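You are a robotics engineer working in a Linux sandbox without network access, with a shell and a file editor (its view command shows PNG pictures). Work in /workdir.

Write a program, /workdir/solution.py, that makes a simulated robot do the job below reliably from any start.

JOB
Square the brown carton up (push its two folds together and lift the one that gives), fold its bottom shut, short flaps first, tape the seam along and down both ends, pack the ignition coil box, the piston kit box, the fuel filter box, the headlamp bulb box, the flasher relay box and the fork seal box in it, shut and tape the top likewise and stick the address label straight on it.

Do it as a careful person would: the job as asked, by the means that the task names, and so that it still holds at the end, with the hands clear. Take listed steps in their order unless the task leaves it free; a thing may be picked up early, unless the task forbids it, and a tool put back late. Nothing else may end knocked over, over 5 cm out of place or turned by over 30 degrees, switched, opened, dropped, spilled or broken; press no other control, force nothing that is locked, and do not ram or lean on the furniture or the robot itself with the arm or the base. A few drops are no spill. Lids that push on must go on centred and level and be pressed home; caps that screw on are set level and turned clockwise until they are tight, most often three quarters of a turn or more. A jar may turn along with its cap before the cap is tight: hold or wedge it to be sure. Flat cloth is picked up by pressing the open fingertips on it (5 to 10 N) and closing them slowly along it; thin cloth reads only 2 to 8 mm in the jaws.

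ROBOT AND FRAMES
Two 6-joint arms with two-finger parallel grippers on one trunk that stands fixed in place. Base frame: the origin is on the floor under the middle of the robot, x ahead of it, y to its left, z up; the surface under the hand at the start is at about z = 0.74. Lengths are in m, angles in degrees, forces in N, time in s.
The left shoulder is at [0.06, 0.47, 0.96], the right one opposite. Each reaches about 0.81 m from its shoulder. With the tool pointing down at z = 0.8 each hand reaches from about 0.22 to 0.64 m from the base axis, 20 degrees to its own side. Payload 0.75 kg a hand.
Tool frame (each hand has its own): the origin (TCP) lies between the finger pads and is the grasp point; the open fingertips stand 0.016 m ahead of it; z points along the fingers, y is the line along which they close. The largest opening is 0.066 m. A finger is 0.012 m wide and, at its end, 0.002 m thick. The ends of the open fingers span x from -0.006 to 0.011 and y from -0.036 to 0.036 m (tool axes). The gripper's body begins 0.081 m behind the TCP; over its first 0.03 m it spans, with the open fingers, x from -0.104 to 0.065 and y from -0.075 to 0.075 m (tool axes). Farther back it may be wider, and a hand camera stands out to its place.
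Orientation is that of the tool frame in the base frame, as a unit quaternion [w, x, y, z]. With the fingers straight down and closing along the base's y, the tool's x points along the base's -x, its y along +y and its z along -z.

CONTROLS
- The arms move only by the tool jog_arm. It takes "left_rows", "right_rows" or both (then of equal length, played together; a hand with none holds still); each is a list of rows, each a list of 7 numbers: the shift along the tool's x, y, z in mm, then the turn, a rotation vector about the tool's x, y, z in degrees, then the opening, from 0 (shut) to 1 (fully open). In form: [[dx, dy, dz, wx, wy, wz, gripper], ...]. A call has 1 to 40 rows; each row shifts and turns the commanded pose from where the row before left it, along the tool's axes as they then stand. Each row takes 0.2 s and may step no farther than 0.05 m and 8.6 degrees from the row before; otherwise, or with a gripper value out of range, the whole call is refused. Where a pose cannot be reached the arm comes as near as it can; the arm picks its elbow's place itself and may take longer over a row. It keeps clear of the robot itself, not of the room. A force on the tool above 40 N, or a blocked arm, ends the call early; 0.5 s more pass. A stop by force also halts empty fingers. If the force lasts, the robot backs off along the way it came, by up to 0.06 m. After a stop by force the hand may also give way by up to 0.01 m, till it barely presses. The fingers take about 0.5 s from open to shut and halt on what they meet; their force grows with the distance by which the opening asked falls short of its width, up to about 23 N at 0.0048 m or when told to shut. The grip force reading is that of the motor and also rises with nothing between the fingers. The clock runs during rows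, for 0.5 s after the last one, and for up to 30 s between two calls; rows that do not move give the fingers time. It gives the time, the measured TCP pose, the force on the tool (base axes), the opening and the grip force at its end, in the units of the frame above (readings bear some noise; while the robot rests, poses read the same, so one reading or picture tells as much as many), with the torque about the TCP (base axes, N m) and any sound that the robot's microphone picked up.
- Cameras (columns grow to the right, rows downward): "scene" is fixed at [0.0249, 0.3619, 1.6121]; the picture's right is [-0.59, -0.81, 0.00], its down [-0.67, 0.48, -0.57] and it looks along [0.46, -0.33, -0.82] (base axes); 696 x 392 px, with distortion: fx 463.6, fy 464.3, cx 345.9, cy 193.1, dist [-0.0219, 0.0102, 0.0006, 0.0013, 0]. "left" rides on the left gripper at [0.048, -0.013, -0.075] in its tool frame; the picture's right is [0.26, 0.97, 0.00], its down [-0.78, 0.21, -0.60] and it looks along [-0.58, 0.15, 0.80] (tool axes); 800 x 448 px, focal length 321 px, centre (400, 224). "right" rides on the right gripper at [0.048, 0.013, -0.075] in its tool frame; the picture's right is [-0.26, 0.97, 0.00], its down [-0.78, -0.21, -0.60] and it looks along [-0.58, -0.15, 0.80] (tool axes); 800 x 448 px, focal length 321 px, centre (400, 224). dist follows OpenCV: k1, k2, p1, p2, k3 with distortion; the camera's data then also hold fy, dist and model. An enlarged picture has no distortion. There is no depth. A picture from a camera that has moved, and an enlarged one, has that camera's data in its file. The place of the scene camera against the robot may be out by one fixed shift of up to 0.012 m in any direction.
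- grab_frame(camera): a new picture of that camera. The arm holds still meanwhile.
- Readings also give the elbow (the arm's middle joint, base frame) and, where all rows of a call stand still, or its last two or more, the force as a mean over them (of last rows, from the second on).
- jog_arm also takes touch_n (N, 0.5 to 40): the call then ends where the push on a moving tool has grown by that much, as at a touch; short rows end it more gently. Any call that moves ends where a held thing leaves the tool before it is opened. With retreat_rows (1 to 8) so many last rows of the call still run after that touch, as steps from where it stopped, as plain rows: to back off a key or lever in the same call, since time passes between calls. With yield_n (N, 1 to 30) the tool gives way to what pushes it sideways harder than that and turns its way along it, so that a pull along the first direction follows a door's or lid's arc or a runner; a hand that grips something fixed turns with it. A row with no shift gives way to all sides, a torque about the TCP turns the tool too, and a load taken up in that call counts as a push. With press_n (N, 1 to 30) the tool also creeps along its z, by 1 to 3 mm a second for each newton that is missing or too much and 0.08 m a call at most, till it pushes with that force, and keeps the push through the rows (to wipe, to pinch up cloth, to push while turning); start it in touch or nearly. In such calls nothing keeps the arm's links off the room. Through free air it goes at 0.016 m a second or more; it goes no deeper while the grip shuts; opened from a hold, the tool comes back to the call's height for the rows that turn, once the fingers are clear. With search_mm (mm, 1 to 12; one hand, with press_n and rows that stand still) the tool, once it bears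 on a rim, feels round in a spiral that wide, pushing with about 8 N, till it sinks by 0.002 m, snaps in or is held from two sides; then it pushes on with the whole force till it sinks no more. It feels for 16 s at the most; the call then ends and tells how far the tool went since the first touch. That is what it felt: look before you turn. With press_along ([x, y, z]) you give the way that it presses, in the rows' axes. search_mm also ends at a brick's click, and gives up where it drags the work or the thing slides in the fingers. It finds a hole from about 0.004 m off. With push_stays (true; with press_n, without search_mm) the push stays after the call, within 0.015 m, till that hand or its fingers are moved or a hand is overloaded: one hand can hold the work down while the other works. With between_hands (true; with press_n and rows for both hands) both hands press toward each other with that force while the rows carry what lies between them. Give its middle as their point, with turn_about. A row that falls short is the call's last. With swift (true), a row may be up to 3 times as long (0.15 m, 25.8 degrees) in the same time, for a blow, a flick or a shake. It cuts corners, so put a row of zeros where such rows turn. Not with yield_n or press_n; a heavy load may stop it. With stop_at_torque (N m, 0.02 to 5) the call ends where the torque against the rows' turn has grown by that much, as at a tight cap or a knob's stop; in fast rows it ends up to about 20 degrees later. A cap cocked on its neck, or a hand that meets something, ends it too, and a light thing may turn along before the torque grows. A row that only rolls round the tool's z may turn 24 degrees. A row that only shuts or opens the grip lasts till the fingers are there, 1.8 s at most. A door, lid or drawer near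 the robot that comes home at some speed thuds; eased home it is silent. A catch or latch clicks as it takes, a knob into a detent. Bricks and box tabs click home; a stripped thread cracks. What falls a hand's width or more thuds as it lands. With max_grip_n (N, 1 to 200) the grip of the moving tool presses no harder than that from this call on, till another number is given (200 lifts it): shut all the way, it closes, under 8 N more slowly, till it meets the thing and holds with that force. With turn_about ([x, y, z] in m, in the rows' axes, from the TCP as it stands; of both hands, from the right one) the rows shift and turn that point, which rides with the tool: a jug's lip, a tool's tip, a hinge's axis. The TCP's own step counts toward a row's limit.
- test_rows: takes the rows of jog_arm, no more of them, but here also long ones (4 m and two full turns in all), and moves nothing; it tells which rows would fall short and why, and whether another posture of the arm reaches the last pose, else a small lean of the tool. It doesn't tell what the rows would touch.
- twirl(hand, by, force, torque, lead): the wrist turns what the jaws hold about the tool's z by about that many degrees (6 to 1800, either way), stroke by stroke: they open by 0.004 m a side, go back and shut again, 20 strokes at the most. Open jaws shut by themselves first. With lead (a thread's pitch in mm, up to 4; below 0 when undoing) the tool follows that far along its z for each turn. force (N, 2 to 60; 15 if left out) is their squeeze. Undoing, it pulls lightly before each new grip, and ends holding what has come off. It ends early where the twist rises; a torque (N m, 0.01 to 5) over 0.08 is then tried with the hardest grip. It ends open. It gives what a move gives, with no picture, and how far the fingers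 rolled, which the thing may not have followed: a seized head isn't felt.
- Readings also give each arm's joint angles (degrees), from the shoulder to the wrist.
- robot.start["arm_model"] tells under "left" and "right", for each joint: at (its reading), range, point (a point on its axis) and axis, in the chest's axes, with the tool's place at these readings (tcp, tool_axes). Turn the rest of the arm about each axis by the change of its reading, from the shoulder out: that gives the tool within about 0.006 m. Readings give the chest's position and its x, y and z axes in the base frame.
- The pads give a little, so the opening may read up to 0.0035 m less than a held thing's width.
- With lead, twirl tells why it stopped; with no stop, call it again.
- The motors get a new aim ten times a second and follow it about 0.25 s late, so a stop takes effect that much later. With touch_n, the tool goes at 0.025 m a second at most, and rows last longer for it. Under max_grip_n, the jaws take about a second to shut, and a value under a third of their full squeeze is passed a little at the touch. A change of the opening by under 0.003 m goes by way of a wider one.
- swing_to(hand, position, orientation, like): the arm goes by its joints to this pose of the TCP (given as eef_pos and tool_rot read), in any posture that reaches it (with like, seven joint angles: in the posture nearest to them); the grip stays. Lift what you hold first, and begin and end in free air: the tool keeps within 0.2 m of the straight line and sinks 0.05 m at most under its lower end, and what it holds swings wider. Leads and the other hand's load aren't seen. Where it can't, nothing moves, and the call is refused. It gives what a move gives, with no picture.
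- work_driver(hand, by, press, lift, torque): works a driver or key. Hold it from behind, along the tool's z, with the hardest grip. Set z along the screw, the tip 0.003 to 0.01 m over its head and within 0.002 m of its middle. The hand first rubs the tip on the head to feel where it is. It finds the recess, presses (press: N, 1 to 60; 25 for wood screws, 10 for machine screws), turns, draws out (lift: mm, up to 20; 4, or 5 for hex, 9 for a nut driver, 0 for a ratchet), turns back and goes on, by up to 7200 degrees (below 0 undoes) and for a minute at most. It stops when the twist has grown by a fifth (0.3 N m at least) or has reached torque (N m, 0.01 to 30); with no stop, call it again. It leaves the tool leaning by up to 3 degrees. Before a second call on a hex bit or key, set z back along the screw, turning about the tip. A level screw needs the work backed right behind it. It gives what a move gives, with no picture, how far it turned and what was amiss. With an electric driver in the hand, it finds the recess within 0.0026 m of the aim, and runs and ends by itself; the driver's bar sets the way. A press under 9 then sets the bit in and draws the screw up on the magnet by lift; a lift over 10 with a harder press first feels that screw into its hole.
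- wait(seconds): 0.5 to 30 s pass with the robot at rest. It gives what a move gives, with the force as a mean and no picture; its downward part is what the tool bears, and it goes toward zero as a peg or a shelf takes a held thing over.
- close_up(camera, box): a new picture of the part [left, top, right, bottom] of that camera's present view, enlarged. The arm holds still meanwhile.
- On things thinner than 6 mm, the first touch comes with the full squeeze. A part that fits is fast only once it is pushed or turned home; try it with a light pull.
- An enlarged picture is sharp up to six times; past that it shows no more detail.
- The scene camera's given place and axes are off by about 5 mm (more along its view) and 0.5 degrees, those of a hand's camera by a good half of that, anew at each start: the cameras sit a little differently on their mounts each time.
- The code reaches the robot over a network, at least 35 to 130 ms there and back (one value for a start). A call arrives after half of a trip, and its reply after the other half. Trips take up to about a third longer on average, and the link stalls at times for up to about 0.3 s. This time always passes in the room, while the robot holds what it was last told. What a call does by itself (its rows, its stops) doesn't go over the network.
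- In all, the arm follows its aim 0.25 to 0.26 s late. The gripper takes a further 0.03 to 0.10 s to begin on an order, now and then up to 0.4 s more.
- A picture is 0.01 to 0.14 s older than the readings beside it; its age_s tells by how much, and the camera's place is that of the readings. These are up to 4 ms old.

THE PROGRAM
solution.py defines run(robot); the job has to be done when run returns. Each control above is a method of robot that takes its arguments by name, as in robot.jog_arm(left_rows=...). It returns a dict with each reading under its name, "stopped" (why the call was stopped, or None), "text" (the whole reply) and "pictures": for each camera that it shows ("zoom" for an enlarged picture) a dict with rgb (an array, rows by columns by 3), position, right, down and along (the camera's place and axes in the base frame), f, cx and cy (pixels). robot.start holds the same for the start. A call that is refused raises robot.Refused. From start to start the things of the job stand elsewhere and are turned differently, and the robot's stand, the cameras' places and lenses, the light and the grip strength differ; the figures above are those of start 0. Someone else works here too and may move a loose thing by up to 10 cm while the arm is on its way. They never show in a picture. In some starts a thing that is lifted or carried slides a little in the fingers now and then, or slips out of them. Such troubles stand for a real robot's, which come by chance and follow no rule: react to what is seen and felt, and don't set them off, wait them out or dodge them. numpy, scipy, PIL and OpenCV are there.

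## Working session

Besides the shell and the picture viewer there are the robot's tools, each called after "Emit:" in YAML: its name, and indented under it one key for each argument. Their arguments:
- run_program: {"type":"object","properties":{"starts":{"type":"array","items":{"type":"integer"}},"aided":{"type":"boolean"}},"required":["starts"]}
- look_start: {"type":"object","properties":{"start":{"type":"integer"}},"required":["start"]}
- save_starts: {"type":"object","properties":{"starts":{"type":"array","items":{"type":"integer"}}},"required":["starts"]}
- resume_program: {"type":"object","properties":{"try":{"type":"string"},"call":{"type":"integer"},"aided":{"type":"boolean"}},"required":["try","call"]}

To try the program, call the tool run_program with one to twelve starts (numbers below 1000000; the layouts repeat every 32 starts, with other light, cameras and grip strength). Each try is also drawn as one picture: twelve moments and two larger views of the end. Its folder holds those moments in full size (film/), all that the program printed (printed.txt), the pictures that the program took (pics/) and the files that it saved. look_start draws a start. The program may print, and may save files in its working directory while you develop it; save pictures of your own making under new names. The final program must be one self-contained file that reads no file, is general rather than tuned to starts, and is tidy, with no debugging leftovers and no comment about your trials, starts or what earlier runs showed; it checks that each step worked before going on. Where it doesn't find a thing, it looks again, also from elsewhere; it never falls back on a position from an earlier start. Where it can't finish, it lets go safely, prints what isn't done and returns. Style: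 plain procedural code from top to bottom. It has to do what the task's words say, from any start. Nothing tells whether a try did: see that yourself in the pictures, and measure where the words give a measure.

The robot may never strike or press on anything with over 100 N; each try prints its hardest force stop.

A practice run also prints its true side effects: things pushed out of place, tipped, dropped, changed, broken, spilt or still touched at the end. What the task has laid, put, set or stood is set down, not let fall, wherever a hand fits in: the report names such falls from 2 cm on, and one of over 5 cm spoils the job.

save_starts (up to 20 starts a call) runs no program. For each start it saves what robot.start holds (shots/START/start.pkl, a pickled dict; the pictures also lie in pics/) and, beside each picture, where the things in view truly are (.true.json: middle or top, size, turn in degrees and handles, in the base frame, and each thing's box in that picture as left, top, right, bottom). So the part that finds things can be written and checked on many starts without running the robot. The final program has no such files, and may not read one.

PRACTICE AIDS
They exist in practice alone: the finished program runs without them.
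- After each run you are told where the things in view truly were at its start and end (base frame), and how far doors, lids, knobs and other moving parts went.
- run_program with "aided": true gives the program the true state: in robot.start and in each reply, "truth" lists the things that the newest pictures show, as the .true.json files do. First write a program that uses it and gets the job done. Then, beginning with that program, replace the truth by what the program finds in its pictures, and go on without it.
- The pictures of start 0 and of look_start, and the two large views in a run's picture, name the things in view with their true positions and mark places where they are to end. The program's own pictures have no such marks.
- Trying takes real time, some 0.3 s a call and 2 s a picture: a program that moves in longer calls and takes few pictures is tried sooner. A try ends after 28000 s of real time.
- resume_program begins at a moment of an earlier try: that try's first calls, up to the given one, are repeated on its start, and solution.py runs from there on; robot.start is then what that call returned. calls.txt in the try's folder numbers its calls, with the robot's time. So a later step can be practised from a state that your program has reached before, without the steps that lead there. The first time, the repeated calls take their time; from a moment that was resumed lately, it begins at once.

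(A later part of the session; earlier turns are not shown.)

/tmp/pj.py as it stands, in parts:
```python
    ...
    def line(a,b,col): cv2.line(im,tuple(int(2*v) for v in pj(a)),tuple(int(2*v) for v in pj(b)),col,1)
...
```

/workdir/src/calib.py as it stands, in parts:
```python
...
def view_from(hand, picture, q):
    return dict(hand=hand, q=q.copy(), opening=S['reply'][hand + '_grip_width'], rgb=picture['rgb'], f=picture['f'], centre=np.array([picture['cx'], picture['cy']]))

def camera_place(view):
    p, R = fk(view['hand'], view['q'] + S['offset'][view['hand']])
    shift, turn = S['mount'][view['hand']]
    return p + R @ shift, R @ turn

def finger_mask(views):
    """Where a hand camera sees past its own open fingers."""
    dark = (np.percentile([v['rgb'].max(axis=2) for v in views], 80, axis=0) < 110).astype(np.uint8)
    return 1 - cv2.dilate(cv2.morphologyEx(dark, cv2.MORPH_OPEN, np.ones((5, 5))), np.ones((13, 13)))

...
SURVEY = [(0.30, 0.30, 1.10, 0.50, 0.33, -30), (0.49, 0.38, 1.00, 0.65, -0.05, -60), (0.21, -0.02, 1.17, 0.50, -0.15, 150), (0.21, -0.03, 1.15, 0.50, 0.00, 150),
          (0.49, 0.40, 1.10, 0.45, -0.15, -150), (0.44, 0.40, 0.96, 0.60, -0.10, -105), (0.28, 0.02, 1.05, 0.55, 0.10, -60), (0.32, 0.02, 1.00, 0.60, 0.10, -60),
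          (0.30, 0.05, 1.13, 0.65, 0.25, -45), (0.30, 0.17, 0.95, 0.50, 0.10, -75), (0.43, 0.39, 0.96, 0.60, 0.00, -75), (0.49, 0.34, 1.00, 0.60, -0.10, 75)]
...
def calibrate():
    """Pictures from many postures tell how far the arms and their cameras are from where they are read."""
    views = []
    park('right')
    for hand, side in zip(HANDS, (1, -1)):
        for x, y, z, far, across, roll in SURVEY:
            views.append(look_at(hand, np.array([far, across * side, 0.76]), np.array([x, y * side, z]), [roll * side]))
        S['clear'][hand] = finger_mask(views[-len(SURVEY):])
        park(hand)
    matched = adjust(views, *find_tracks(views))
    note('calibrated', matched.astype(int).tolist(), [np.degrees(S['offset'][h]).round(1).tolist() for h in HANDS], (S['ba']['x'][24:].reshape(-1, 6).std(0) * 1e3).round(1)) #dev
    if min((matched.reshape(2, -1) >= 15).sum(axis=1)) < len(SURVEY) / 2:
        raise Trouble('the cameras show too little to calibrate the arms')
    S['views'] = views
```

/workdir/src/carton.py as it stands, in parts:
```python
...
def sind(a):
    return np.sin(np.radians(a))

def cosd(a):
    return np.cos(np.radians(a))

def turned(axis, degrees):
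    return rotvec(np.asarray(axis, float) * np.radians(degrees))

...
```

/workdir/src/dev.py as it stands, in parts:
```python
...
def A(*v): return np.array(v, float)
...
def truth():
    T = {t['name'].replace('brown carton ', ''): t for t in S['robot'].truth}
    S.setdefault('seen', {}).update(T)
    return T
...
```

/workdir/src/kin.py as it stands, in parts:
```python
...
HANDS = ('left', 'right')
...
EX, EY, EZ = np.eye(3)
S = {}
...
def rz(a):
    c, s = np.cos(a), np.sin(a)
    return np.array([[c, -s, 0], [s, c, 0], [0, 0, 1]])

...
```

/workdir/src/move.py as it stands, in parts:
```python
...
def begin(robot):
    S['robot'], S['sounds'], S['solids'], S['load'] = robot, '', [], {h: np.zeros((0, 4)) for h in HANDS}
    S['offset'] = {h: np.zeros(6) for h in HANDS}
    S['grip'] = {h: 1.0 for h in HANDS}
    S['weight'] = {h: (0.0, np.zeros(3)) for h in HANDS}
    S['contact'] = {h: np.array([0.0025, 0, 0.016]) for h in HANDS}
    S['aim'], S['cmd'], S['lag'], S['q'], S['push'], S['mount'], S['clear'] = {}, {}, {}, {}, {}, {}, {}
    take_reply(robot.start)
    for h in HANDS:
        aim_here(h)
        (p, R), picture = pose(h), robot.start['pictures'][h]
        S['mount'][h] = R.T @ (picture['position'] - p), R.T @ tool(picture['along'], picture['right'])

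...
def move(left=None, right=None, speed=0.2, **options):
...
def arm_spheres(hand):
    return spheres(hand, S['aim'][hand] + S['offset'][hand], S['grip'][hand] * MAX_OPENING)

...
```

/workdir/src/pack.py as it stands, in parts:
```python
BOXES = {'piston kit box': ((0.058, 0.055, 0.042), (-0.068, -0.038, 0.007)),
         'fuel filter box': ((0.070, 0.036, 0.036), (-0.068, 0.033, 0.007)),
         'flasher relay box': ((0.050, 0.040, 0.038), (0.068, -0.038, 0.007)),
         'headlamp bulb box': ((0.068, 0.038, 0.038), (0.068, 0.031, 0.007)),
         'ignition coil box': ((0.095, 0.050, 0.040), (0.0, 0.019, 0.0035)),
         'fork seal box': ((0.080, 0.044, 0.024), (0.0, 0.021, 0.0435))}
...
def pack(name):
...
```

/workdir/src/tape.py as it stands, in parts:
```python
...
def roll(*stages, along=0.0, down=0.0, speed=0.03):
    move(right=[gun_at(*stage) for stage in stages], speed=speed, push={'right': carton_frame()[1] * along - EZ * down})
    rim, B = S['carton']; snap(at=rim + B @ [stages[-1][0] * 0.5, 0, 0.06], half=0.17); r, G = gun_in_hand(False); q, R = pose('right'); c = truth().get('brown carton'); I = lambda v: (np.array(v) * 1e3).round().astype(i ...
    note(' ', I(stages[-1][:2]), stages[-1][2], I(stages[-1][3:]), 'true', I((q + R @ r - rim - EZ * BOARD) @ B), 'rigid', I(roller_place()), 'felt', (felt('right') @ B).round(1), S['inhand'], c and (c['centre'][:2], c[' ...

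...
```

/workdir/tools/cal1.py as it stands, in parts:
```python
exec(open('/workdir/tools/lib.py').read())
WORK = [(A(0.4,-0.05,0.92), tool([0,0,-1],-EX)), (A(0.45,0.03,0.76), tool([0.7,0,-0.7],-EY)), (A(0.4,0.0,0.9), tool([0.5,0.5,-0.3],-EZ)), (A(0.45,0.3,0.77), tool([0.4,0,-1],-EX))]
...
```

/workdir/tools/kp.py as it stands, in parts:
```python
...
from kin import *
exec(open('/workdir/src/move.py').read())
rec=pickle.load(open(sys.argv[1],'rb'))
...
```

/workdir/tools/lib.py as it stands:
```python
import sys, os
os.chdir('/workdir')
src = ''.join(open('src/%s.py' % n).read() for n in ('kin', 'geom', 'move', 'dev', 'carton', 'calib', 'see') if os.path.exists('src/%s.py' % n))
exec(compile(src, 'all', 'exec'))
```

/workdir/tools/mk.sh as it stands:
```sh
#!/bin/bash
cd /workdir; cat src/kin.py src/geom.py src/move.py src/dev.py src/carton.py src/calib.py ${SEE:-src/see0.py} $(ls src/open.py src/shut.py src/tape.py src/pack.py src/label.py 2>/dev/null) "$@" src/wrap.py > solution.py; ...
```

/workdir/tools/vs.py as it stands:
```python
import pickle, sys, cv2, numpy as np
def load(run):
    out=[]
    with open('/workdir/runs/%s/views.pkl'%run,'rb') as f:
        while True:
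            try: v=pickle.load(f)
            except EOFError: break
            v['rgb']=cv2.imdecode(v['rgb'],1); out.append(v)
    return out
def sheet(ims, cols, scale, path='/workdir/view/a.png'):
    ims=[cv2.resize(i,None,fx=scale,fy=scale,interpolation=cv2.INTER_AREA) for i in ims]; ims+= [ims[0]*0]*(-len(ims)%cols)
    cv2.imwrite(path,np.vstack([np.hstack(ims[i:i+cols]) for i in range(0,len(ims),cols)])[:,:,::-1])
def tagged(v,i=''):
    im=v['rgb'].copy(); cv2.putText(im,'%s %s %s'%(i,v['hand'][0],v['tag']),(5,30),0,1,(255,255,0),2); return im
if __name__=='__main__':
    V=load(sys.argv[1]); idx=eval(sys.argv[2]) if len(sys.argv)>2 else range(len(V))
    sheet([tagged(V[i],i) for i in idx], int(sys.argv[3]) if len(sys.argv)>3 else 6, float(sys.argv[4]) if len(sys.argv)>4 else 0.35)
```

View /workdir/view/a.png

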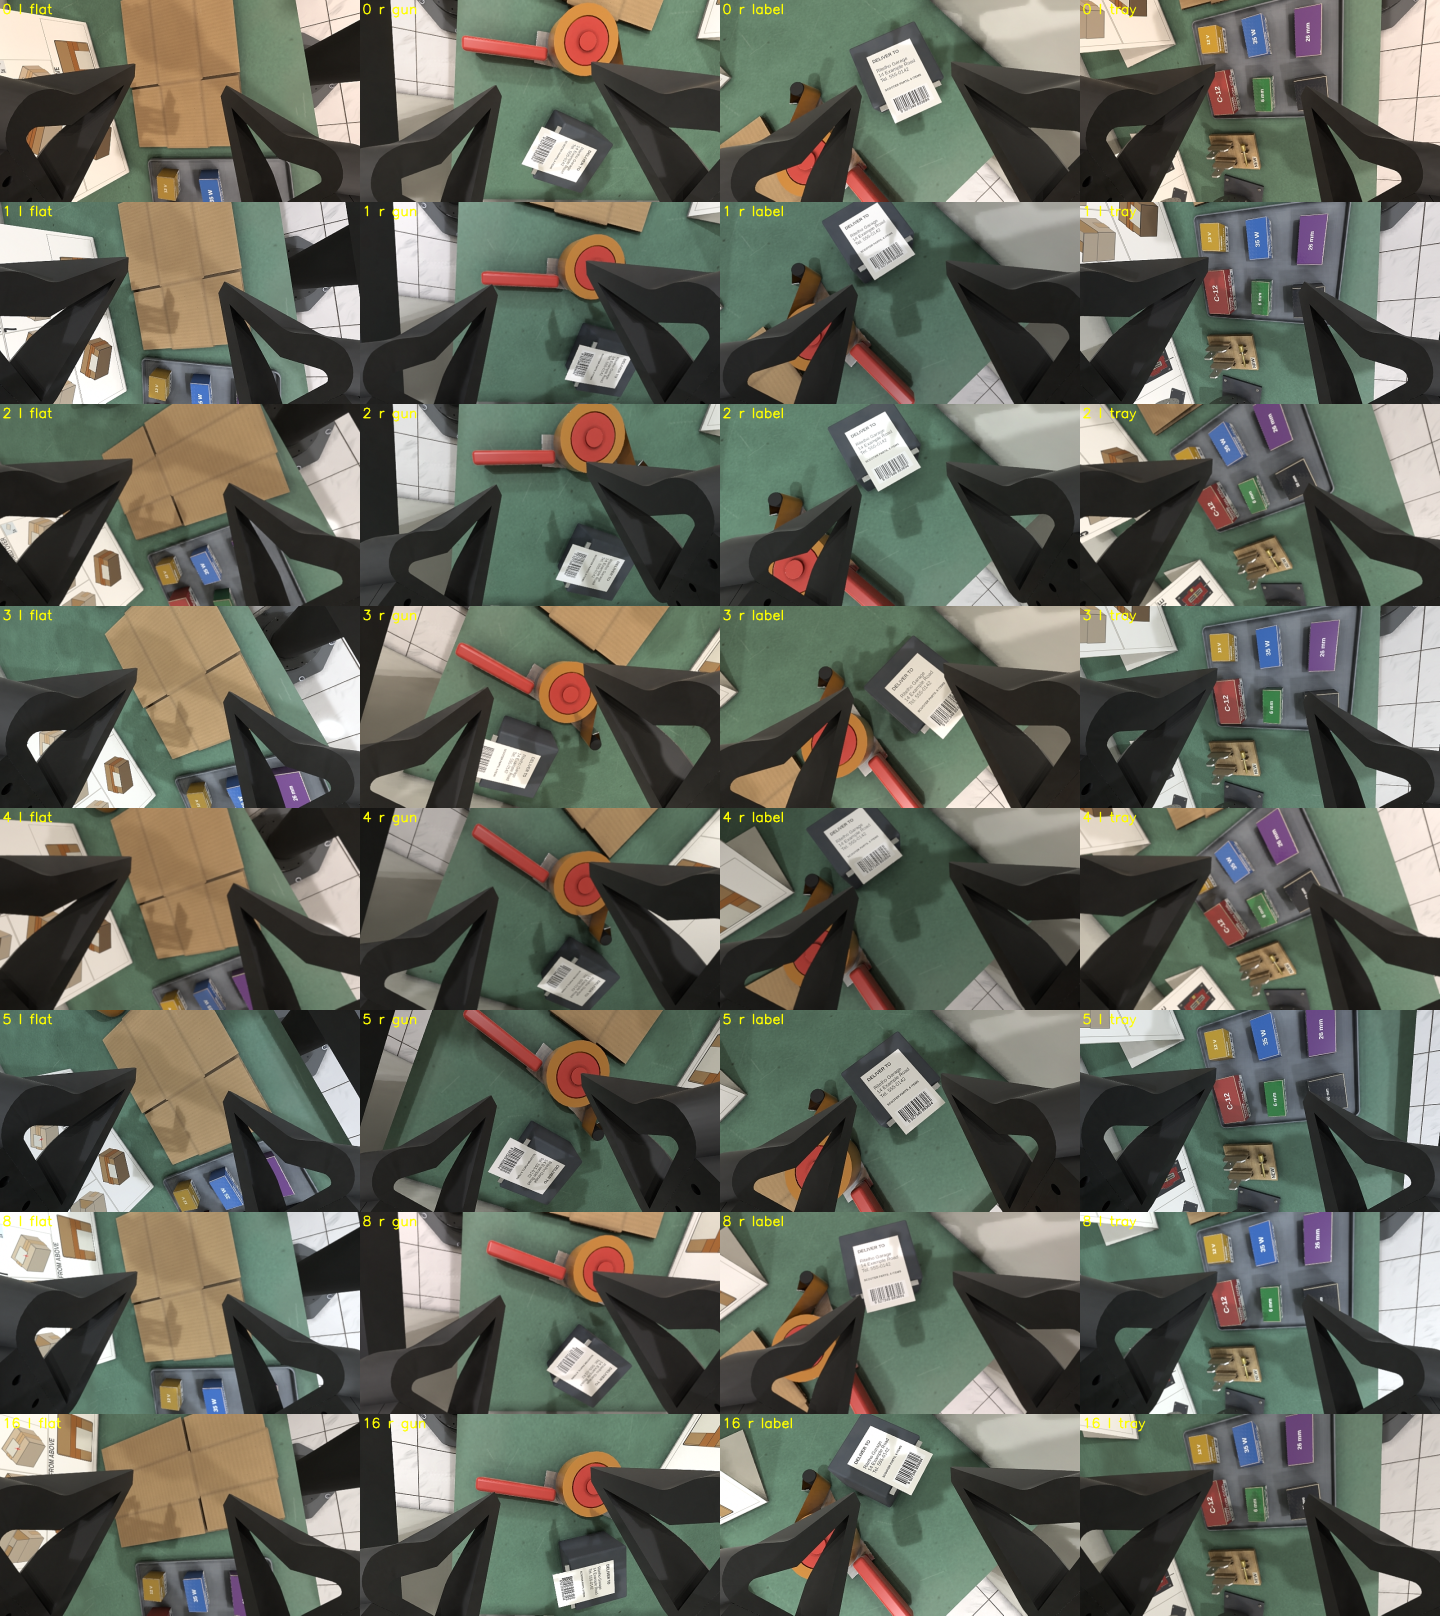

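```bash
cd /workdir
cat >> tools/lib.py <<'EOF'
sys.path.insert(0,'/workdir/tools')
from vs import *
RUNS=['075_start%d'%k for k in (0,1,2,3,4,5,8,16)]+['074_start17']
def use(run, ck='calibrated'):
    S.clear(); S.update(pickle.load(open('runs/%s/ck_%s.pkl'%(run,ck),'rb'))); return load(run)
def T_of(V):
    T={}
    for v in V: T.update({t['name']:t for t in v['truth']})
    return T
EOF
cat > /tmp/c.py <<'EOF'
exec(open('/workdir/tools/lib.py').read())
exec(open('src/pack.py').read().split('def ')[0])
V=use('075_start2')
print([(i,v['tag'][:6],[t['centre'][:2] for t in v['truth'] if 'piston' in t['name']]) for i,v in enumerate(V) if i>27])
print({k:(t.get('size'),t.get('handles')) for k,t in T_of(V).items() if 'gun' in k or 'tray' in k or 'label' in k})
def proj(v,P):
    c,C=camera_place(v); d=(np.asarray(P)-c)@C; return d[...,:2]/d[...,2:]*v['f']+v['centre']
def sample(V,P):
    out=[]
    for v in V:
        u=proj(v,P).astype(int); ok=(u>=0).all(1)&(u<[800,448]).all(1); u=u[ok]; u=u[S['clear'][v['hand']][u[:,1],u[:,0]]>0]
        if len(u)>5: out.append(np.median(v['rgb'][u[:,1],u[:,0]],0))
    return np.array(out)
def patch(t,c,h):
    g=np.random.uniform(-1,1,(200,3))*[*h,0]+c; return A(*t['centre'])+g@rz(np.radians(t['yaw'])).T
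def hsv(c): return cv2.cvtColor((np.atleast_2d(c)/255).astype('f4')[None],cv2.COLOR_RGB2HSV)[0]*[1,100,100]
for run in RUNS:
    V=use(run); T=T_of(V); tray=[v for v in V if v['tag']=='tray']; line=[]
    for h in HANDS:
        g=[]
        for v in V:
            if v['hand']==h:
                H=hsv(v['rgb'][::4,::4].reshape(-1,3)); m=(abs(H[:,0]-145)<35)&(H[:,1]>15)&(H[:,2]>25); g.append(np.median(v['rgb'][::4,::4].reshape(-1,3)[m],0))
        line.append('%s %s sd%.0f'%(h[0],np.median(g,0).astype(int),np.std(np.array(g)[:,1])))
    for n,t,c,h,W in [('card',T['brown carton'],(0.07,0,0.007),(0.15,0.1),[v for v in V if v['tag']=='flat'][:1])]+[(n.split()[0][:4],T[n],(0,0,BOXES[n][0][2]/2),(0.02,0.015),tray) for n in BOXES]+[('tray',T['order tray'],(0,0,0),(0.07,0.12),tray)]:
        s=sample(W,patch(t,c,h)); len(s) and line.append('%s %s'%(n,hsv(s[0])[0].round().astype(int)))
    print(run[4:],*line)
EOF
python3 /tmp/c.py; python3 tools/vs.py 075_start0 "[30,31,27,26]" 2 1
```

```text
[(28, 'label', [[0.402, 0.352]]), (29, 'labelh', [[0.402, 0.352]]), (30, 'tray', [[0.402, 0.352]]), (31, 'piston', [[0.422, 0.329]]), (32, 'fuel f', [[0.422, 0.329]]), (33, 'headla', [[0.422, 0.329]]), (34, 'igniti', [[0.422, 0.329]]), (35, 'fork s', [[0.422, 0.329]])]
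{'address label': ([0.076, 0.114, 0.0], None), 'red tape gun': ([0.307, 0.125, 0.058], [[0.347, -0.298, 0.769]]), 'order tray': ([0.23, 0.3, 0.012], None), 'label feeder': ([0.12, 0.118, 0.075], None)}
start0 l [103 126 100] sd11 r [ 96 121 100] sd13 card [30 48 67] pist [340   5  22] fuel [115  44  47] flas [39 75 82] head [219  57  67] igni [ 5 60 61] fork [295  40  51] tray [347   8  43]
start1 l [ 94 122 105] sd9 r [ 88 116 100] sd7 card [33 40 66] fuel [131  42  45] flas [43 70 77] head [218  64  72] igni [ 3 54 55] fork [277  42  55] tray [220   6  41]
start2 l [ 91 118  97] sd11 r [ 92 122 103] sd10 card [33 44 63] pist [ 0  2 22] fuel [124  38  50] flas [42 73 75] head [220  54  68] igni [ 4 57 56] fork [283  43  48] tray [287   9  41]
start3 l [ 92 123 105] sd9 r [ 94 118  96] sd10 card [36 39 68] fuel [131  53  50] flas [44 69 75] head [218  65  71] igni [ 2 52 55] fork [275  39  55] tray [228   9  42]
start4 l [ 94 118  97] sd9 r [77 99 82] sd7 card [32 46 62] pist [20  5 25] fuel [116  34  46] head [219  51  70] igni [ 5 58 56] fork [288  42  51] tray [348   5  42]
start5 l [ 87 119 104] sd12 r [ 76 100  83] sd7 card [36 36 62] pist [216  14  27] fuel [134  54  48] flas [45 68 71] head [218  67  70] igni [ 1 53 60] fork [271  43  53] tray [247  15  44]
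start8 l [ 93 125 108] sd12 r [ 88 111  93] sd12 card [35 38 64] pist [218  16  27] fuel [134  53  52] flas [45 68 78] head [218  66  76] igni [ 2 49 60] fork [272  42  57] tray [220  10  46]
start16 l [ 88 113  94] sd15 r [ 87 113  95] sd14 card [34 43 63] pist [220   6  19] fuel [120  34  42] flas [42 73 72] head [219  57  65] igni [ 4 56 53] fork [283  42  47] tray [276   3  38]
start17 l [ 98 129 111] sd9 r [ 87 115  97] sd9 card [33 38 68] pist [233   5  33] fuel [136  30  62] flas [44 79 80] head [219  65  75] fork [278  46  53] tray [225  10  47]
```

View /workdir/view/a.png

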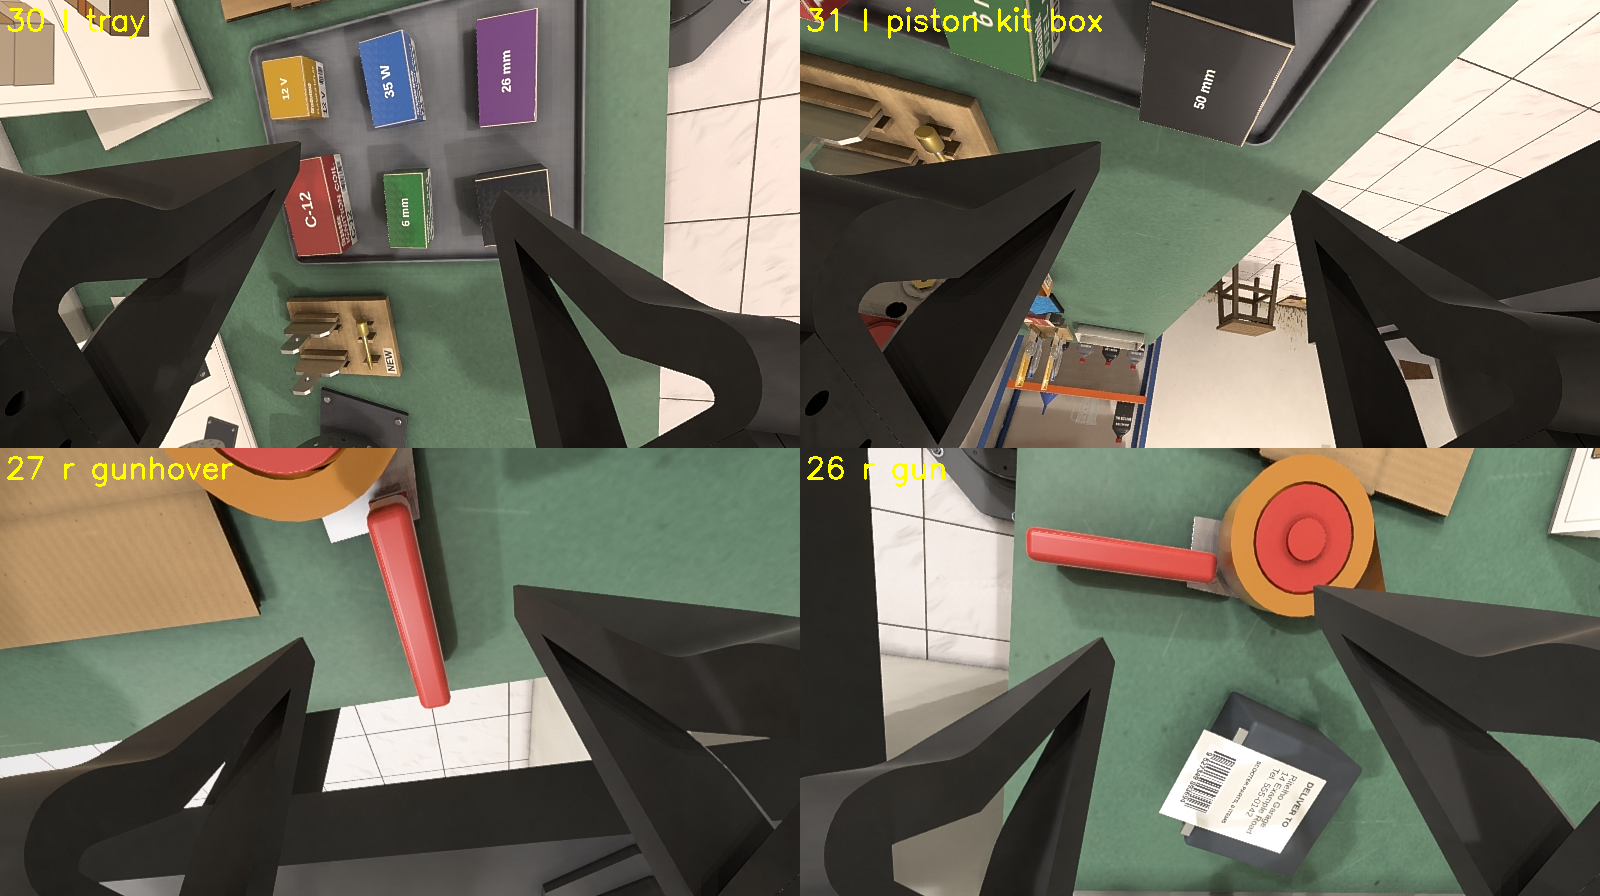

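```bash
cd /workdir && cat > src/see.py <<'EOF'

TABLE_COLOUR = np.array([90, 120, 100])

def colour_gain(views):
    """What takes a camera's brightness and colour cast away, judged by the green of the table."""
    pixels = np.vstack([v['rgb'][::6, ::6] for v in views])
    hue, saturation, value = cv2.split(cv2.cvtColor(pixels.astype(np.float32) / 255, cv2.COLOR_RGB2HSV))
    return TABLE_COLOUR / np.median(pixels[(np.abs(hue - 140) < 45) & (saturation > 0.12) & (value > 0.2)], axis=0)

def project(view, points):
    eye, axes = view['place']
    seen = (points - eye) @ axes
    depth = np.maximum(seen[..., 2:], 0.01)
    return seen[..., :2] / depth * view['f'] + view['centre'] - 0.5, depth[..., 0]

def prepare(view):
    """Adds the camera's place, the colours and what the robot itself leaves free to a view."""
    view['place'] = camera_place(view)
    rgb = cv2.GaussianBlur((view['rgb'] * S['gain'][view['hand']] / 255).astype(np.float32), (0, 0), 0.7)
    view['hsv'] = cv2.split(cv2.cvtColor(rgb, cv2.COLOR_RGB2HSV))
    view['free'] = S['clear'][view['hand']].copy() if view['opening'] > 0.06 else (view['hsv'][2] > 0.3).astype(np.uint8)
    for pixel, depth, radius in zip(*project(view, view['other'][0]), view['other'][1]):
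        if depth > radius * 1.5:
            cv2.circle(view['free'], pixel.astype(int).tolist(), int(view['f'] * radius / depth * 1.2), 0, -1)
    return view

def tinted(view, hue, width, least, most=1.0):
    h, s, v = view['hsv']
    return (np.abs((h - hue + 180) % 360 - 180) < width) & (s > least) & (s <= most) & (v > 0.1)

def evidence(view, kind):
    """Per pixel: 1 where it has the colour of the kind of thing, -1 where it is surely something else, 0 where that cannot be told."""
    _, s, v = view['hsv']
    table, white, dark = tinted(view, 145, 40, 0.12), (s < 0.25) & (v > 0.55), v < 0.2
    if kind == 'card':
        yes, unknown = tinted(view, 33, 22, 0.22), dark
    elif kind == 'tray':
        yes, unknown = ~table & ~tinted(view, 33, 15, 0.25, 0.6) & ~white, tinted(view, 130, 20, 0.36)
    elif kind == 'white':
        yes, unknown = white, False
    elif kind == 'black':
        yes, unknown = (s < 0.3) & ~table & (v < 0.31), white
    elif kind == 'green':
        yes, unknown = tinted(view, 130, 20, 0.33), white | tinted(view, 130, 12, 0.2)
    else:
        yes, unknown = tinted(view, {'red': 2, 'yellow': 44, 'blue': 218, 'purple': 278}[kind], 16, 0.55 if kind == 'yellow' else 0.28), white
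    return np.where(yes, 1, np.where(unknown, 0, -1)).astype(np.float32) * view['free']

def edges(view):
    grey = np.log(view['hsv'][2] + 0.05)
    slope = np.hypot(cv2.Sobel(grey, cv2.CV_32F, 1, 0), cv2.Sobel(grey, cv2.CV_32F, 0, 1))
    return cv2.GaussianBlur(np.minimum(slope / 0.6, 1), (0, 0), 1.2) * view['free']

def drawn(view, faces):
    mask = np.zeros(view['free'].shape, np.uint8)
    for corners in np.round(project(view, faces)[0] * 16).astype(np.int32):
        cv2.fillConvexPoly(mask, corners, 1, shift=4)
    return mask

def outline(face, count=24):
    return np.linspace(face, np.roll(face, -1, axis=0), count, endpoint=False)

def sampled(view, image, points):
    pixels, depth = project(view, points)
    return cv2.remap(image, pixels.astype(np.float32), None, cv2.INTER_LINEAR) * (depth > 0.03)

def fit(views, kind, shape, start, steps, spread=np.inf, edge_weight=0.0):
    """Moves the shape's faces till they cover the thing's colour in all views; gives the numbers and how well it agrees (0 to 1)."""
    views = [v for v in views if project(v, shape(start))[1].min() > 0.02]
    maps = [(v, evidence(v, kind), edges(v) if edge_weight else None) for v in views]

    def score(x):
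        faces, total = shape(x), -100 * (((x - start) / spread) ** 2).sum()
        for view, colour, edge in maps:
            mask = drawn(view, faces)
            total += cv2.mean(colour, mask)[0] * cv2.countNonZero(mask)
            if edge_weight:
                total += edge_weight * sampled(view, edge, outline(faces[0])).mean() * cv2.arcLength(project(view, faces[0])[0].astype(np.float32), True)
        return total

    x = np.array(start, float)
    best = score(x)
    for size in (1, 0.5, 0.25, 0.12, 0.06, 0.03):
        for _ in range(12):
            before = best
            for step in np.diag(steps) * size:
                for trial in (x + step, x - step):
                    value = score(trial)
                    if value > best:
                        x, best = trial, value
                        break
            if best == before:
                break
    return x, agreement([(colour, drawn(view, shape(x))) for view, colour, _ in maps])

def agreement(pairs):
    """The lesser of the shares of pixels that are right inside the drawn shapes and right in a band round them."""
    bands = [(colour, mask, cv2.dilate(mask, np.ones((21, 21))) - cv2.dilate(mask, np.ones((5, 5)))) for colour, mask in pairs]
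    inside, outside = (np.concatenate([band[0][band[k] > 0] for band in bands] + [np.repeat([-sign], 100)]) * sign for k, sign in ((1, 1), (2, -1)))
    return min((inside > 0).sum() / (inside != 0).sum(), (outside > 0).sum() / (outside != 0).sum())

def search(views, kind, shape, height, around, within, edge_weight=0.0):
    """The place and turn, within a distance round a point, at which the shape's top best matches the views laid over each other."""
    cell = 0.0025
    size = int(np.linalg.norm(shape(np.zeros(3))[..., :2], axis=-1).max() / cell) + 7
    way = np.arange(-int(within / cell) - size, int(within / cell) + size + 1) * cell
    grid = np.stack(np.broadcast_arrays(around[0] + way, around[1] + way[:, None], height), axis=-1)
    weights = [sampled(v, v['free'].astype(np.float32), grid) * (np.abs(v['place'][0][2] - height) / np.linalg.norm(grid - v['place'][0], axis=-1) ** 3) ** 2 for v in views]
    laid = lambda images: (sum(w * sampled(v, image, grid) for v, w, image in zip(views, weights, images)) / (sum(weights) + 1)).astype(np.float32)
    colour, edge = laid([evidence(v, kind) for v in views]), laid([edges(v) for v in views])
    found = []
    for yaw in range(0, 360, 5):
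        mask = np.zeros((2 * size + 1,) * 2, np.uint8)
        for corners in np.round((shape([0, 0, yaw])[..., :2] / cell + size) * 16).astype(np.int32):
            cv2.fillConvexPoly(mask, corners, 1, shift=4)
        band, line = cv2.dilate(mask, np.ones((11, 11))) - mask, mask - cv2.erode(mask, np.ones((3, 3)))
        match = cv2.matchTemplate(colour, (mask / mask.sum() - 0.6 * band / band.sum()).astype(np.float32), cv2.TM_CCORR)
        match += edge_weight * cv2.matchTemplate(edge, (line / line.sum() - mask / mask.sum()).astype(np.float32), cv2.TM_CCORR)
        _, value, _, (column, row) = cv2.minMaxLoc(match)
        found.append((value, *grid[row + size, column + size, :2], yaw))
    return np.array(max(found)[1:])

def block(low, high):
    """The faces of a block, its top first."""
    corners = np.array([[(low, high)[k >> axis & 1][axis] for axis in range(3)] for k in range(8)], float)
    return corners[[[4, 5, 7, 6], [0, 1, 5, 4], [1, 3, 7, 5], [3, 2, 6, 7], [2, 0, 4, 6], [0, 1, 3, 2]]]

def lying(faces):
    """The shape of a thing that lies at x, y, turned by an angle."""
    return lambda x: faces @ turned(EZ, x[2]).T + [x[0], x[1], 0]
EOF
python3 - <<'EOF'
s=open('/workdir/src/calib.py').read()
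s=s.replace("opening=S['reply'][hand + '_grip_width'],","opening=S['reply'][hand + '_grip_width'], other=arm_spheres(HANDS[hand == 'left']),\n               ")
s=s.replace("        S['clear'][hand] = finger_mask(views[-len(SURVEY):])\n","        S['clear'][hand], S['gain'][hand] = finger_mask(views[-len(SURVEY):]), colour_gain(views[-len(SURVEY):])\n")
open('/workdir/src/calib.py','w').write(s)
s=open('/workdir/src/move.py').read()
s=s.replace("    S['aim'], S['cmd'], S['lag'], S['q'], S['push'], S['mount'], S['clear'] = {}, {}, {}, {}, {}, {}, {}\n","    S.update({name: {} for name in ('aim', 'cmd', 'lag', 'q', 'push', 'mount', 'clear', 'gain')})\n")
open('/workdir/src/move.py','w').write(s)
s=open('/workdir/tools/lib.py').read()
s=s.replace("; return load(run)","""; V=load(run)
    if 'gain' not in S: S['gain']={h:colour_gain([v for v in V if v['hand']==h and v['tag']=='survey']) for h in HANDS}
    for v in V: v.setdefault('other',(np.zeros((0,3)),np.zeros(0))); prepare(v)
    return V
def overlay(v, faces, kind=None):
    im=v['rgb'].copy()
    if kind: e=evidence(v,kind); im=(im*0.6+np.where(e[...,None]>0,[100,0,100],np.where(e[...,None]<0,[0,0,0],[0,60,100]))).astype(np.uint8)
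    for c in np.round(project(v,faces)[0]*16).astype(np.int32): cv2.polylines(im,[c],True,(255,255,0),1,cv2.LINE_AA,4)
    return im""")
open('/workdir/tools/lib.py','w').write(s)
EOF
cat > /tmp/c.py <<'EOF'
exec(open('/workdir/tools/lib.py').read())
exec(open('src/pack.py').read().split('def ')[0])
COL=dict(zip(BOXES,('black','green','yellow','blue','red','purple')))
def err(x,t,sym=180,off=0):
    c=A(*t['centre'][:2])+off*A(cosd(t['yaw']),sind(t['yaw'])); return '%3.0f %3.0f %4.1f'%(*(x[:2]-c)*1e3,(x[2]-t['yaw']+sym/2)%sym-sym/2)
ims=[]
for run in RUNS:
    V=use(run); T=T_of(V[:31]); sv=V[:24]; t0=time.time(); line=[]
    flat=lying(block((-0.1865,-0.1255,0.74),(0.1865,0.1255,0.749))); x=search(sv,'card',flat,0.747,(0.45,0),0.2); a=err(x,T['brown carton'],off=0.075)
    x,g=fit([v for v in V if v['tag']=='flat'],'card',flat,x,[0.008,0.008,3]); line.append('flat %s > %s %.2f'%(a,err(x,T['brown carton'],off=0.075),g))
    if run==RUNS[2]: ims.append(overlay(V[24],flat(x),'card'))
    tray=lying(block((-0.115,-0.15,0.74),(0.115,0.15,0.752))); x=search(sv,'tray',tray,0.75,(0.45,0.3),0.2); a=err(x,T['order tray'])
    x,g=fit([V[0],V[30]],'tray',tray,x,[0.008,0.008,3]); line.append('tray %s > %s %.2f'%(a,err(x,T['order tray']),g)); tx=x
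    if run==RUNS[2]: ims.append(overlay(V[30],tray(x),'tray'))
    lab=lying(block((-0.038,-0.057,0.815),(0.038,0.057,0.815))[:1]); x=search(sv,'white',lab,0.815,(0.45,-0.42),0.14); a=err(x,T['address label'])
    x,g=fit([v for v in V if v['tag']=='label'],'white',lab,x,[0.008,0.008,3]); line.append('label %s > %s %.2f'%(a,err(x,T['address label']),g))
    x,g=fit([v for v in V if v['tag']=='labelhover'],'white',lab,x,[0.008,0.008,3]); line.append('> %s %.2f'%(err(x,T['address label']),g))
    print(run[4:],'%.0fs'%(time.time()-t0),*line); line=[]
    for n,((l,w,h),_) in BOXES.items():
        box=lying(block((-l/2,-w/2,0.744),(l/2,w/2,0.744+h))); ew=COL[n]=='black'; x=search([V[0],V[30]],COL[n],box,0.744+h,tx,0.14,ew*3); a=err(x,T[n],90 if ew else 180)
        x,g=fit([V[0],V[30]],COL[n],box,x,[0.004,0.004,4],edge_weight=10*ew); s='%s %s > %s %.2f'%(COL[n],a,err(x,T[n]),g)
        hv=[v for v in V if v['tag']==n]
        if hv: x,g=fit(hv,COL[n],box,x,[0.004,0.004,4],edge_weight=10*ew); s+=' > %s %.2f'%(err(x,T_of(hv).get(n,T[n])),g)
        if hv and run in RUNS[4:7:2] and COL[n] in('black','green'): ims.append(overlay(hv[0],box(x),COL[n]))
        line.append(s)
    print('    ',' | '.join(line[:3])); print('    ',' | '.join(line[3:]))
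sheet(ims,2,0.8)
EOF
python3 /tmp/c.py
```

```text
start0 2s flat   5   3 -2.0 >   2  -1  0.6 0.94 tray   3   2  2.0 >   3   2  0.0 0.91 label   4   2 -3.0 >   3   2 -0.2 0.94 >   4   2  0.3 0.91
     black   3   2  3.0 >   4   0  2.1 0.74 >   3   0  0.1 0.79 | green   3  -1  5.0 >   3   1  1.2 0.75 >   3   3  0.2 0.97 | yellow  -5   2 -89.0 >  -0   0 -89.0 0.60 >  -1   2 -81.6 0.77
     blue   2   4  4.0 >   3   2 -1.0 0.89 >   4   2 -0.1 0.97 | red   0  -0  0.0 >   5   2  1.9 0.86 >   3   2 -0.4 0.97 | purple   4   1 -1.0 >   3   2  0.0 0.92 >   3   2  0.2 0.96
start1 2s flat   0  -3  0.0 >  -0  -3  0.4 0.97 tray   3  -2 -2.0 >   2  -1 -0.1 0.91 label  -3  -4 -2.0 >  -2  -4 -0.3 0.95 >  -1  -4 -0.7 0.95
     black   5  -4  4.0 >   5  -3 -87.5 0.58 >   4  -1 -89.5 0.83 | green   0  -4  1.0 >   4   0 -1.0 0.77 >   3  -1  0.5 0.97 | yellow  -6  -2 -88.0 >  -1  -2 -85.5 0.62 >   3   1 -87.0 0.75
     blue  -1  -2  0.0 >   2  -1  0.0 0.90 >   2  -2  0.5 0.97 | red  -0  -4 -4.0 >   4  -2  1.0 0.89 >   2  -3  0.0 0.98 | purple   2  -1  0.0 >   2  -1 -0.9 0.91 >   2  -0  0.2 0.87
start2 2s flat   2  -3 -3.0 >   1  -2 -0.9 0.98 tray   4  -6 -1.0 >   4  -4  0.1 0.91 label  -2  -6  1.0 >  -2  -5 -1.2 0.95 >  -3  -5 -0.6 0.95
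     black   5  -5  5.0 >   5  -4  1.5 0.72 >   5  14 -0.6 0.79 | green   3  -4  2.0 >   5  -4  0.1 0.70 >   4  -4  0.1 0.97 | yellow   4  -5 -12.0 >  12  -3  2.5 0.59
     blue   3  -1  1.0 >   5  -4 -1.0 0.88 >   4  -3  0.5 0.96 | red   4  -5  2.0 >   7  -3  3.0 0.84 >   5  -5 -0.6 0.97 | purple   4  -2  1.0 >   3  -5  0.0 0.94 >   3  -2  0.0 0.96
start3 2s flat   3  -2  1.0 >  -1  -3 -0.5 0.99 tray   2  -3  1.0 >   2  -1  0.2 0.91 label   0  -2 -1.0 >  -0   1 -0.2 0.86 >   0   1  0.2 0.94
     black   2  -8  2.0 >   3  -2 -1.9 0.70 >   3  -1  7.1 0.71 | green   1  -3  4.0 >   1  -3  0.1 0.76 >   1   2  0.1 0.95 | yellow  -1  -2 -15.0 >   1   1 -0.6 0.63 >   1  -2  0.4 0.88
     blue  -1  -1 -2.0 >   2   0 -0.8 0.91 >   0   1  0.5 0.96 | red  -2  -3 -1.0 >   3  -1  1.2 0.87 >   1   2  0.5 0.97 | purple   1  -2 -2.0 >   1   1 -0.9 0.88 >   1   3  1.2 0.93
start4 2s flat   2   2  3.0 >  -2   2  0.1 0.93 tray  -2   3 -1.0 >  -2   2 -0.2 0.89 label   2  -1 -1.0 >   3   2  0.3 0.95 >   4   2 -0.1 0.90
     black  -1   0  0.0 >  -1   1  0.5 0.69 >  11   3 -0.5 0.69 | green  -1   2  2.0 >   1   4  0.0 0.70 >  -2   0  0.0 0.97 | yellow  -1   1 -12.0 >   3  -1  0.0 0.46
     blue  -2   2  1.0 >   1   1 -0.0 0.89 >  -1   0  0.1 0.97 | red  -0   4 -3.0 >   2   4 -1.0 0.85 >  -1  -0 -0.8 0.96 | purple  -2   1  1.0 >  -1   1  1.5 0.95 >  -1   1 -0.3 0.95
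start5 2s flat   3  -3  0.0 >   1  -3 -0.8 0.96 tray   3  -3 -1.0 >   2  -2 -0.4 0.91 label   0  -1 -2.0 >   0  -1  0.5 0.94 >   0  -2 -0.2 0.94
     black   3  -1  0.0 >   3  -1  0.2 0.78 >   2  -1 -0.5 0.73 | green   3  -2  2.0 >   3  -0 -1.0 0.84 >   3  -2  0.0 0.97 | yellow   1  -0 -12.0 >   2  -1  0.0 0.63 >   1   0 -0.1 0.91
     blue   1   1  1.0 >   2  -1 -0.9 0.94 >   2  -2 -0.4 0.97 | red   1  -3 -3.0 >   4  -1  0.9 0.89 >   3  -3 -0.9 0.97 | purple   2  -0 -4.0 >   1  -4 -2.5 0.91 >   2  -2  0.5 0.96
start8 2s flat   3   2 -1.0 >   1   2  1.4 0.99 tray   1   3  2.0 >   1   1  0.4 0.86 label   7   5  3.0 >   6   4  0.7 0.96 >   6   5  1.2 0.94
     black   1  -4  3.0 >   2  -1  0.2 0.80 >  11   0  1.8 0.73 | green  -1   1  5.0 >   1   2  1.0 0.79 >   1   2  1.0 0.97 | yellow   1   2 -14.0 >   1   4 -4.6 0.59 >   2   3  1.0 0.88
     blue   0   3  4.0 >   1   2  0.5 0.93 >   1   2  0.5 0.96 | red  -1  -0  0.0 >   0   2 -0.2 0.86 >   0   2  0.0 0.97 | purple  -0  -0 -1.0 >   1  -1 -1.1 0.92 >   1   2  0.6 0.95
start16 2s flat   2   0 -2.0 >  -0   0  0.1 0.94 tray  -0  -1  2.0 >  -1  -1  0.3 0.87 label   0  -2 -1.0 >   1   0  0.3 0.94 >   1   1 -0.3 0.90
     black  -1  -2  3.0 >  -1  -1  2.8 0.70 >  -2  -0  0.5 0.77 | green  -1  -1  5.0 >  -1  -1  1.0 0.76 >  -2  -1  0.1 0.97 | yellow  -2  -0 -9.0 >   0  -1 -4.5 0.60
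     blue  -2   2 -1.0 >   0  -1  0.5 0.91 >  -1  -1  0.5 0.96 | red   0  -0  0.0 >   3   1  3.9 0.85 >  -1  -2 -0.6 0.96 | purple   0  -1 -1.0 >  -1  -3  0.5 0.95 >  -2   0  0.2 0.94
start17 2s flat   8  -5  0.0 >   6  -5 -0.5 0.90 tray  11  -5  1.0 >   9  -3 -0.6 0.89 label   4  -9 -2.0 >   3  -4 -0.9 0.96 >   5  -3 -0.5 0.82
     black  29  -2 -3.0 >  29  -2 -2.9 0.65 >  11  -2  0.5 0.55 | green   9  -1  4.0 >   8  -2 -0.8 0.79 >  11  -3  1.2 0.94 | yellow  12  -2  5.0 >  10   4 -6.2 0.57 >  12  -3 -0.8 0.90
     blue   9  -2  3.0 >   9  -3  0.0 0.89 >  10  -3 -0.4 0.97 | red  12  -6 -6.0 >   6  11 -6.0 0.61 >  11  -2 -0.5 0.98 | purple   8  -5 -2.0 >   9  -4 -1.0 0.86 >  10  -4 -1.0 0.92
```

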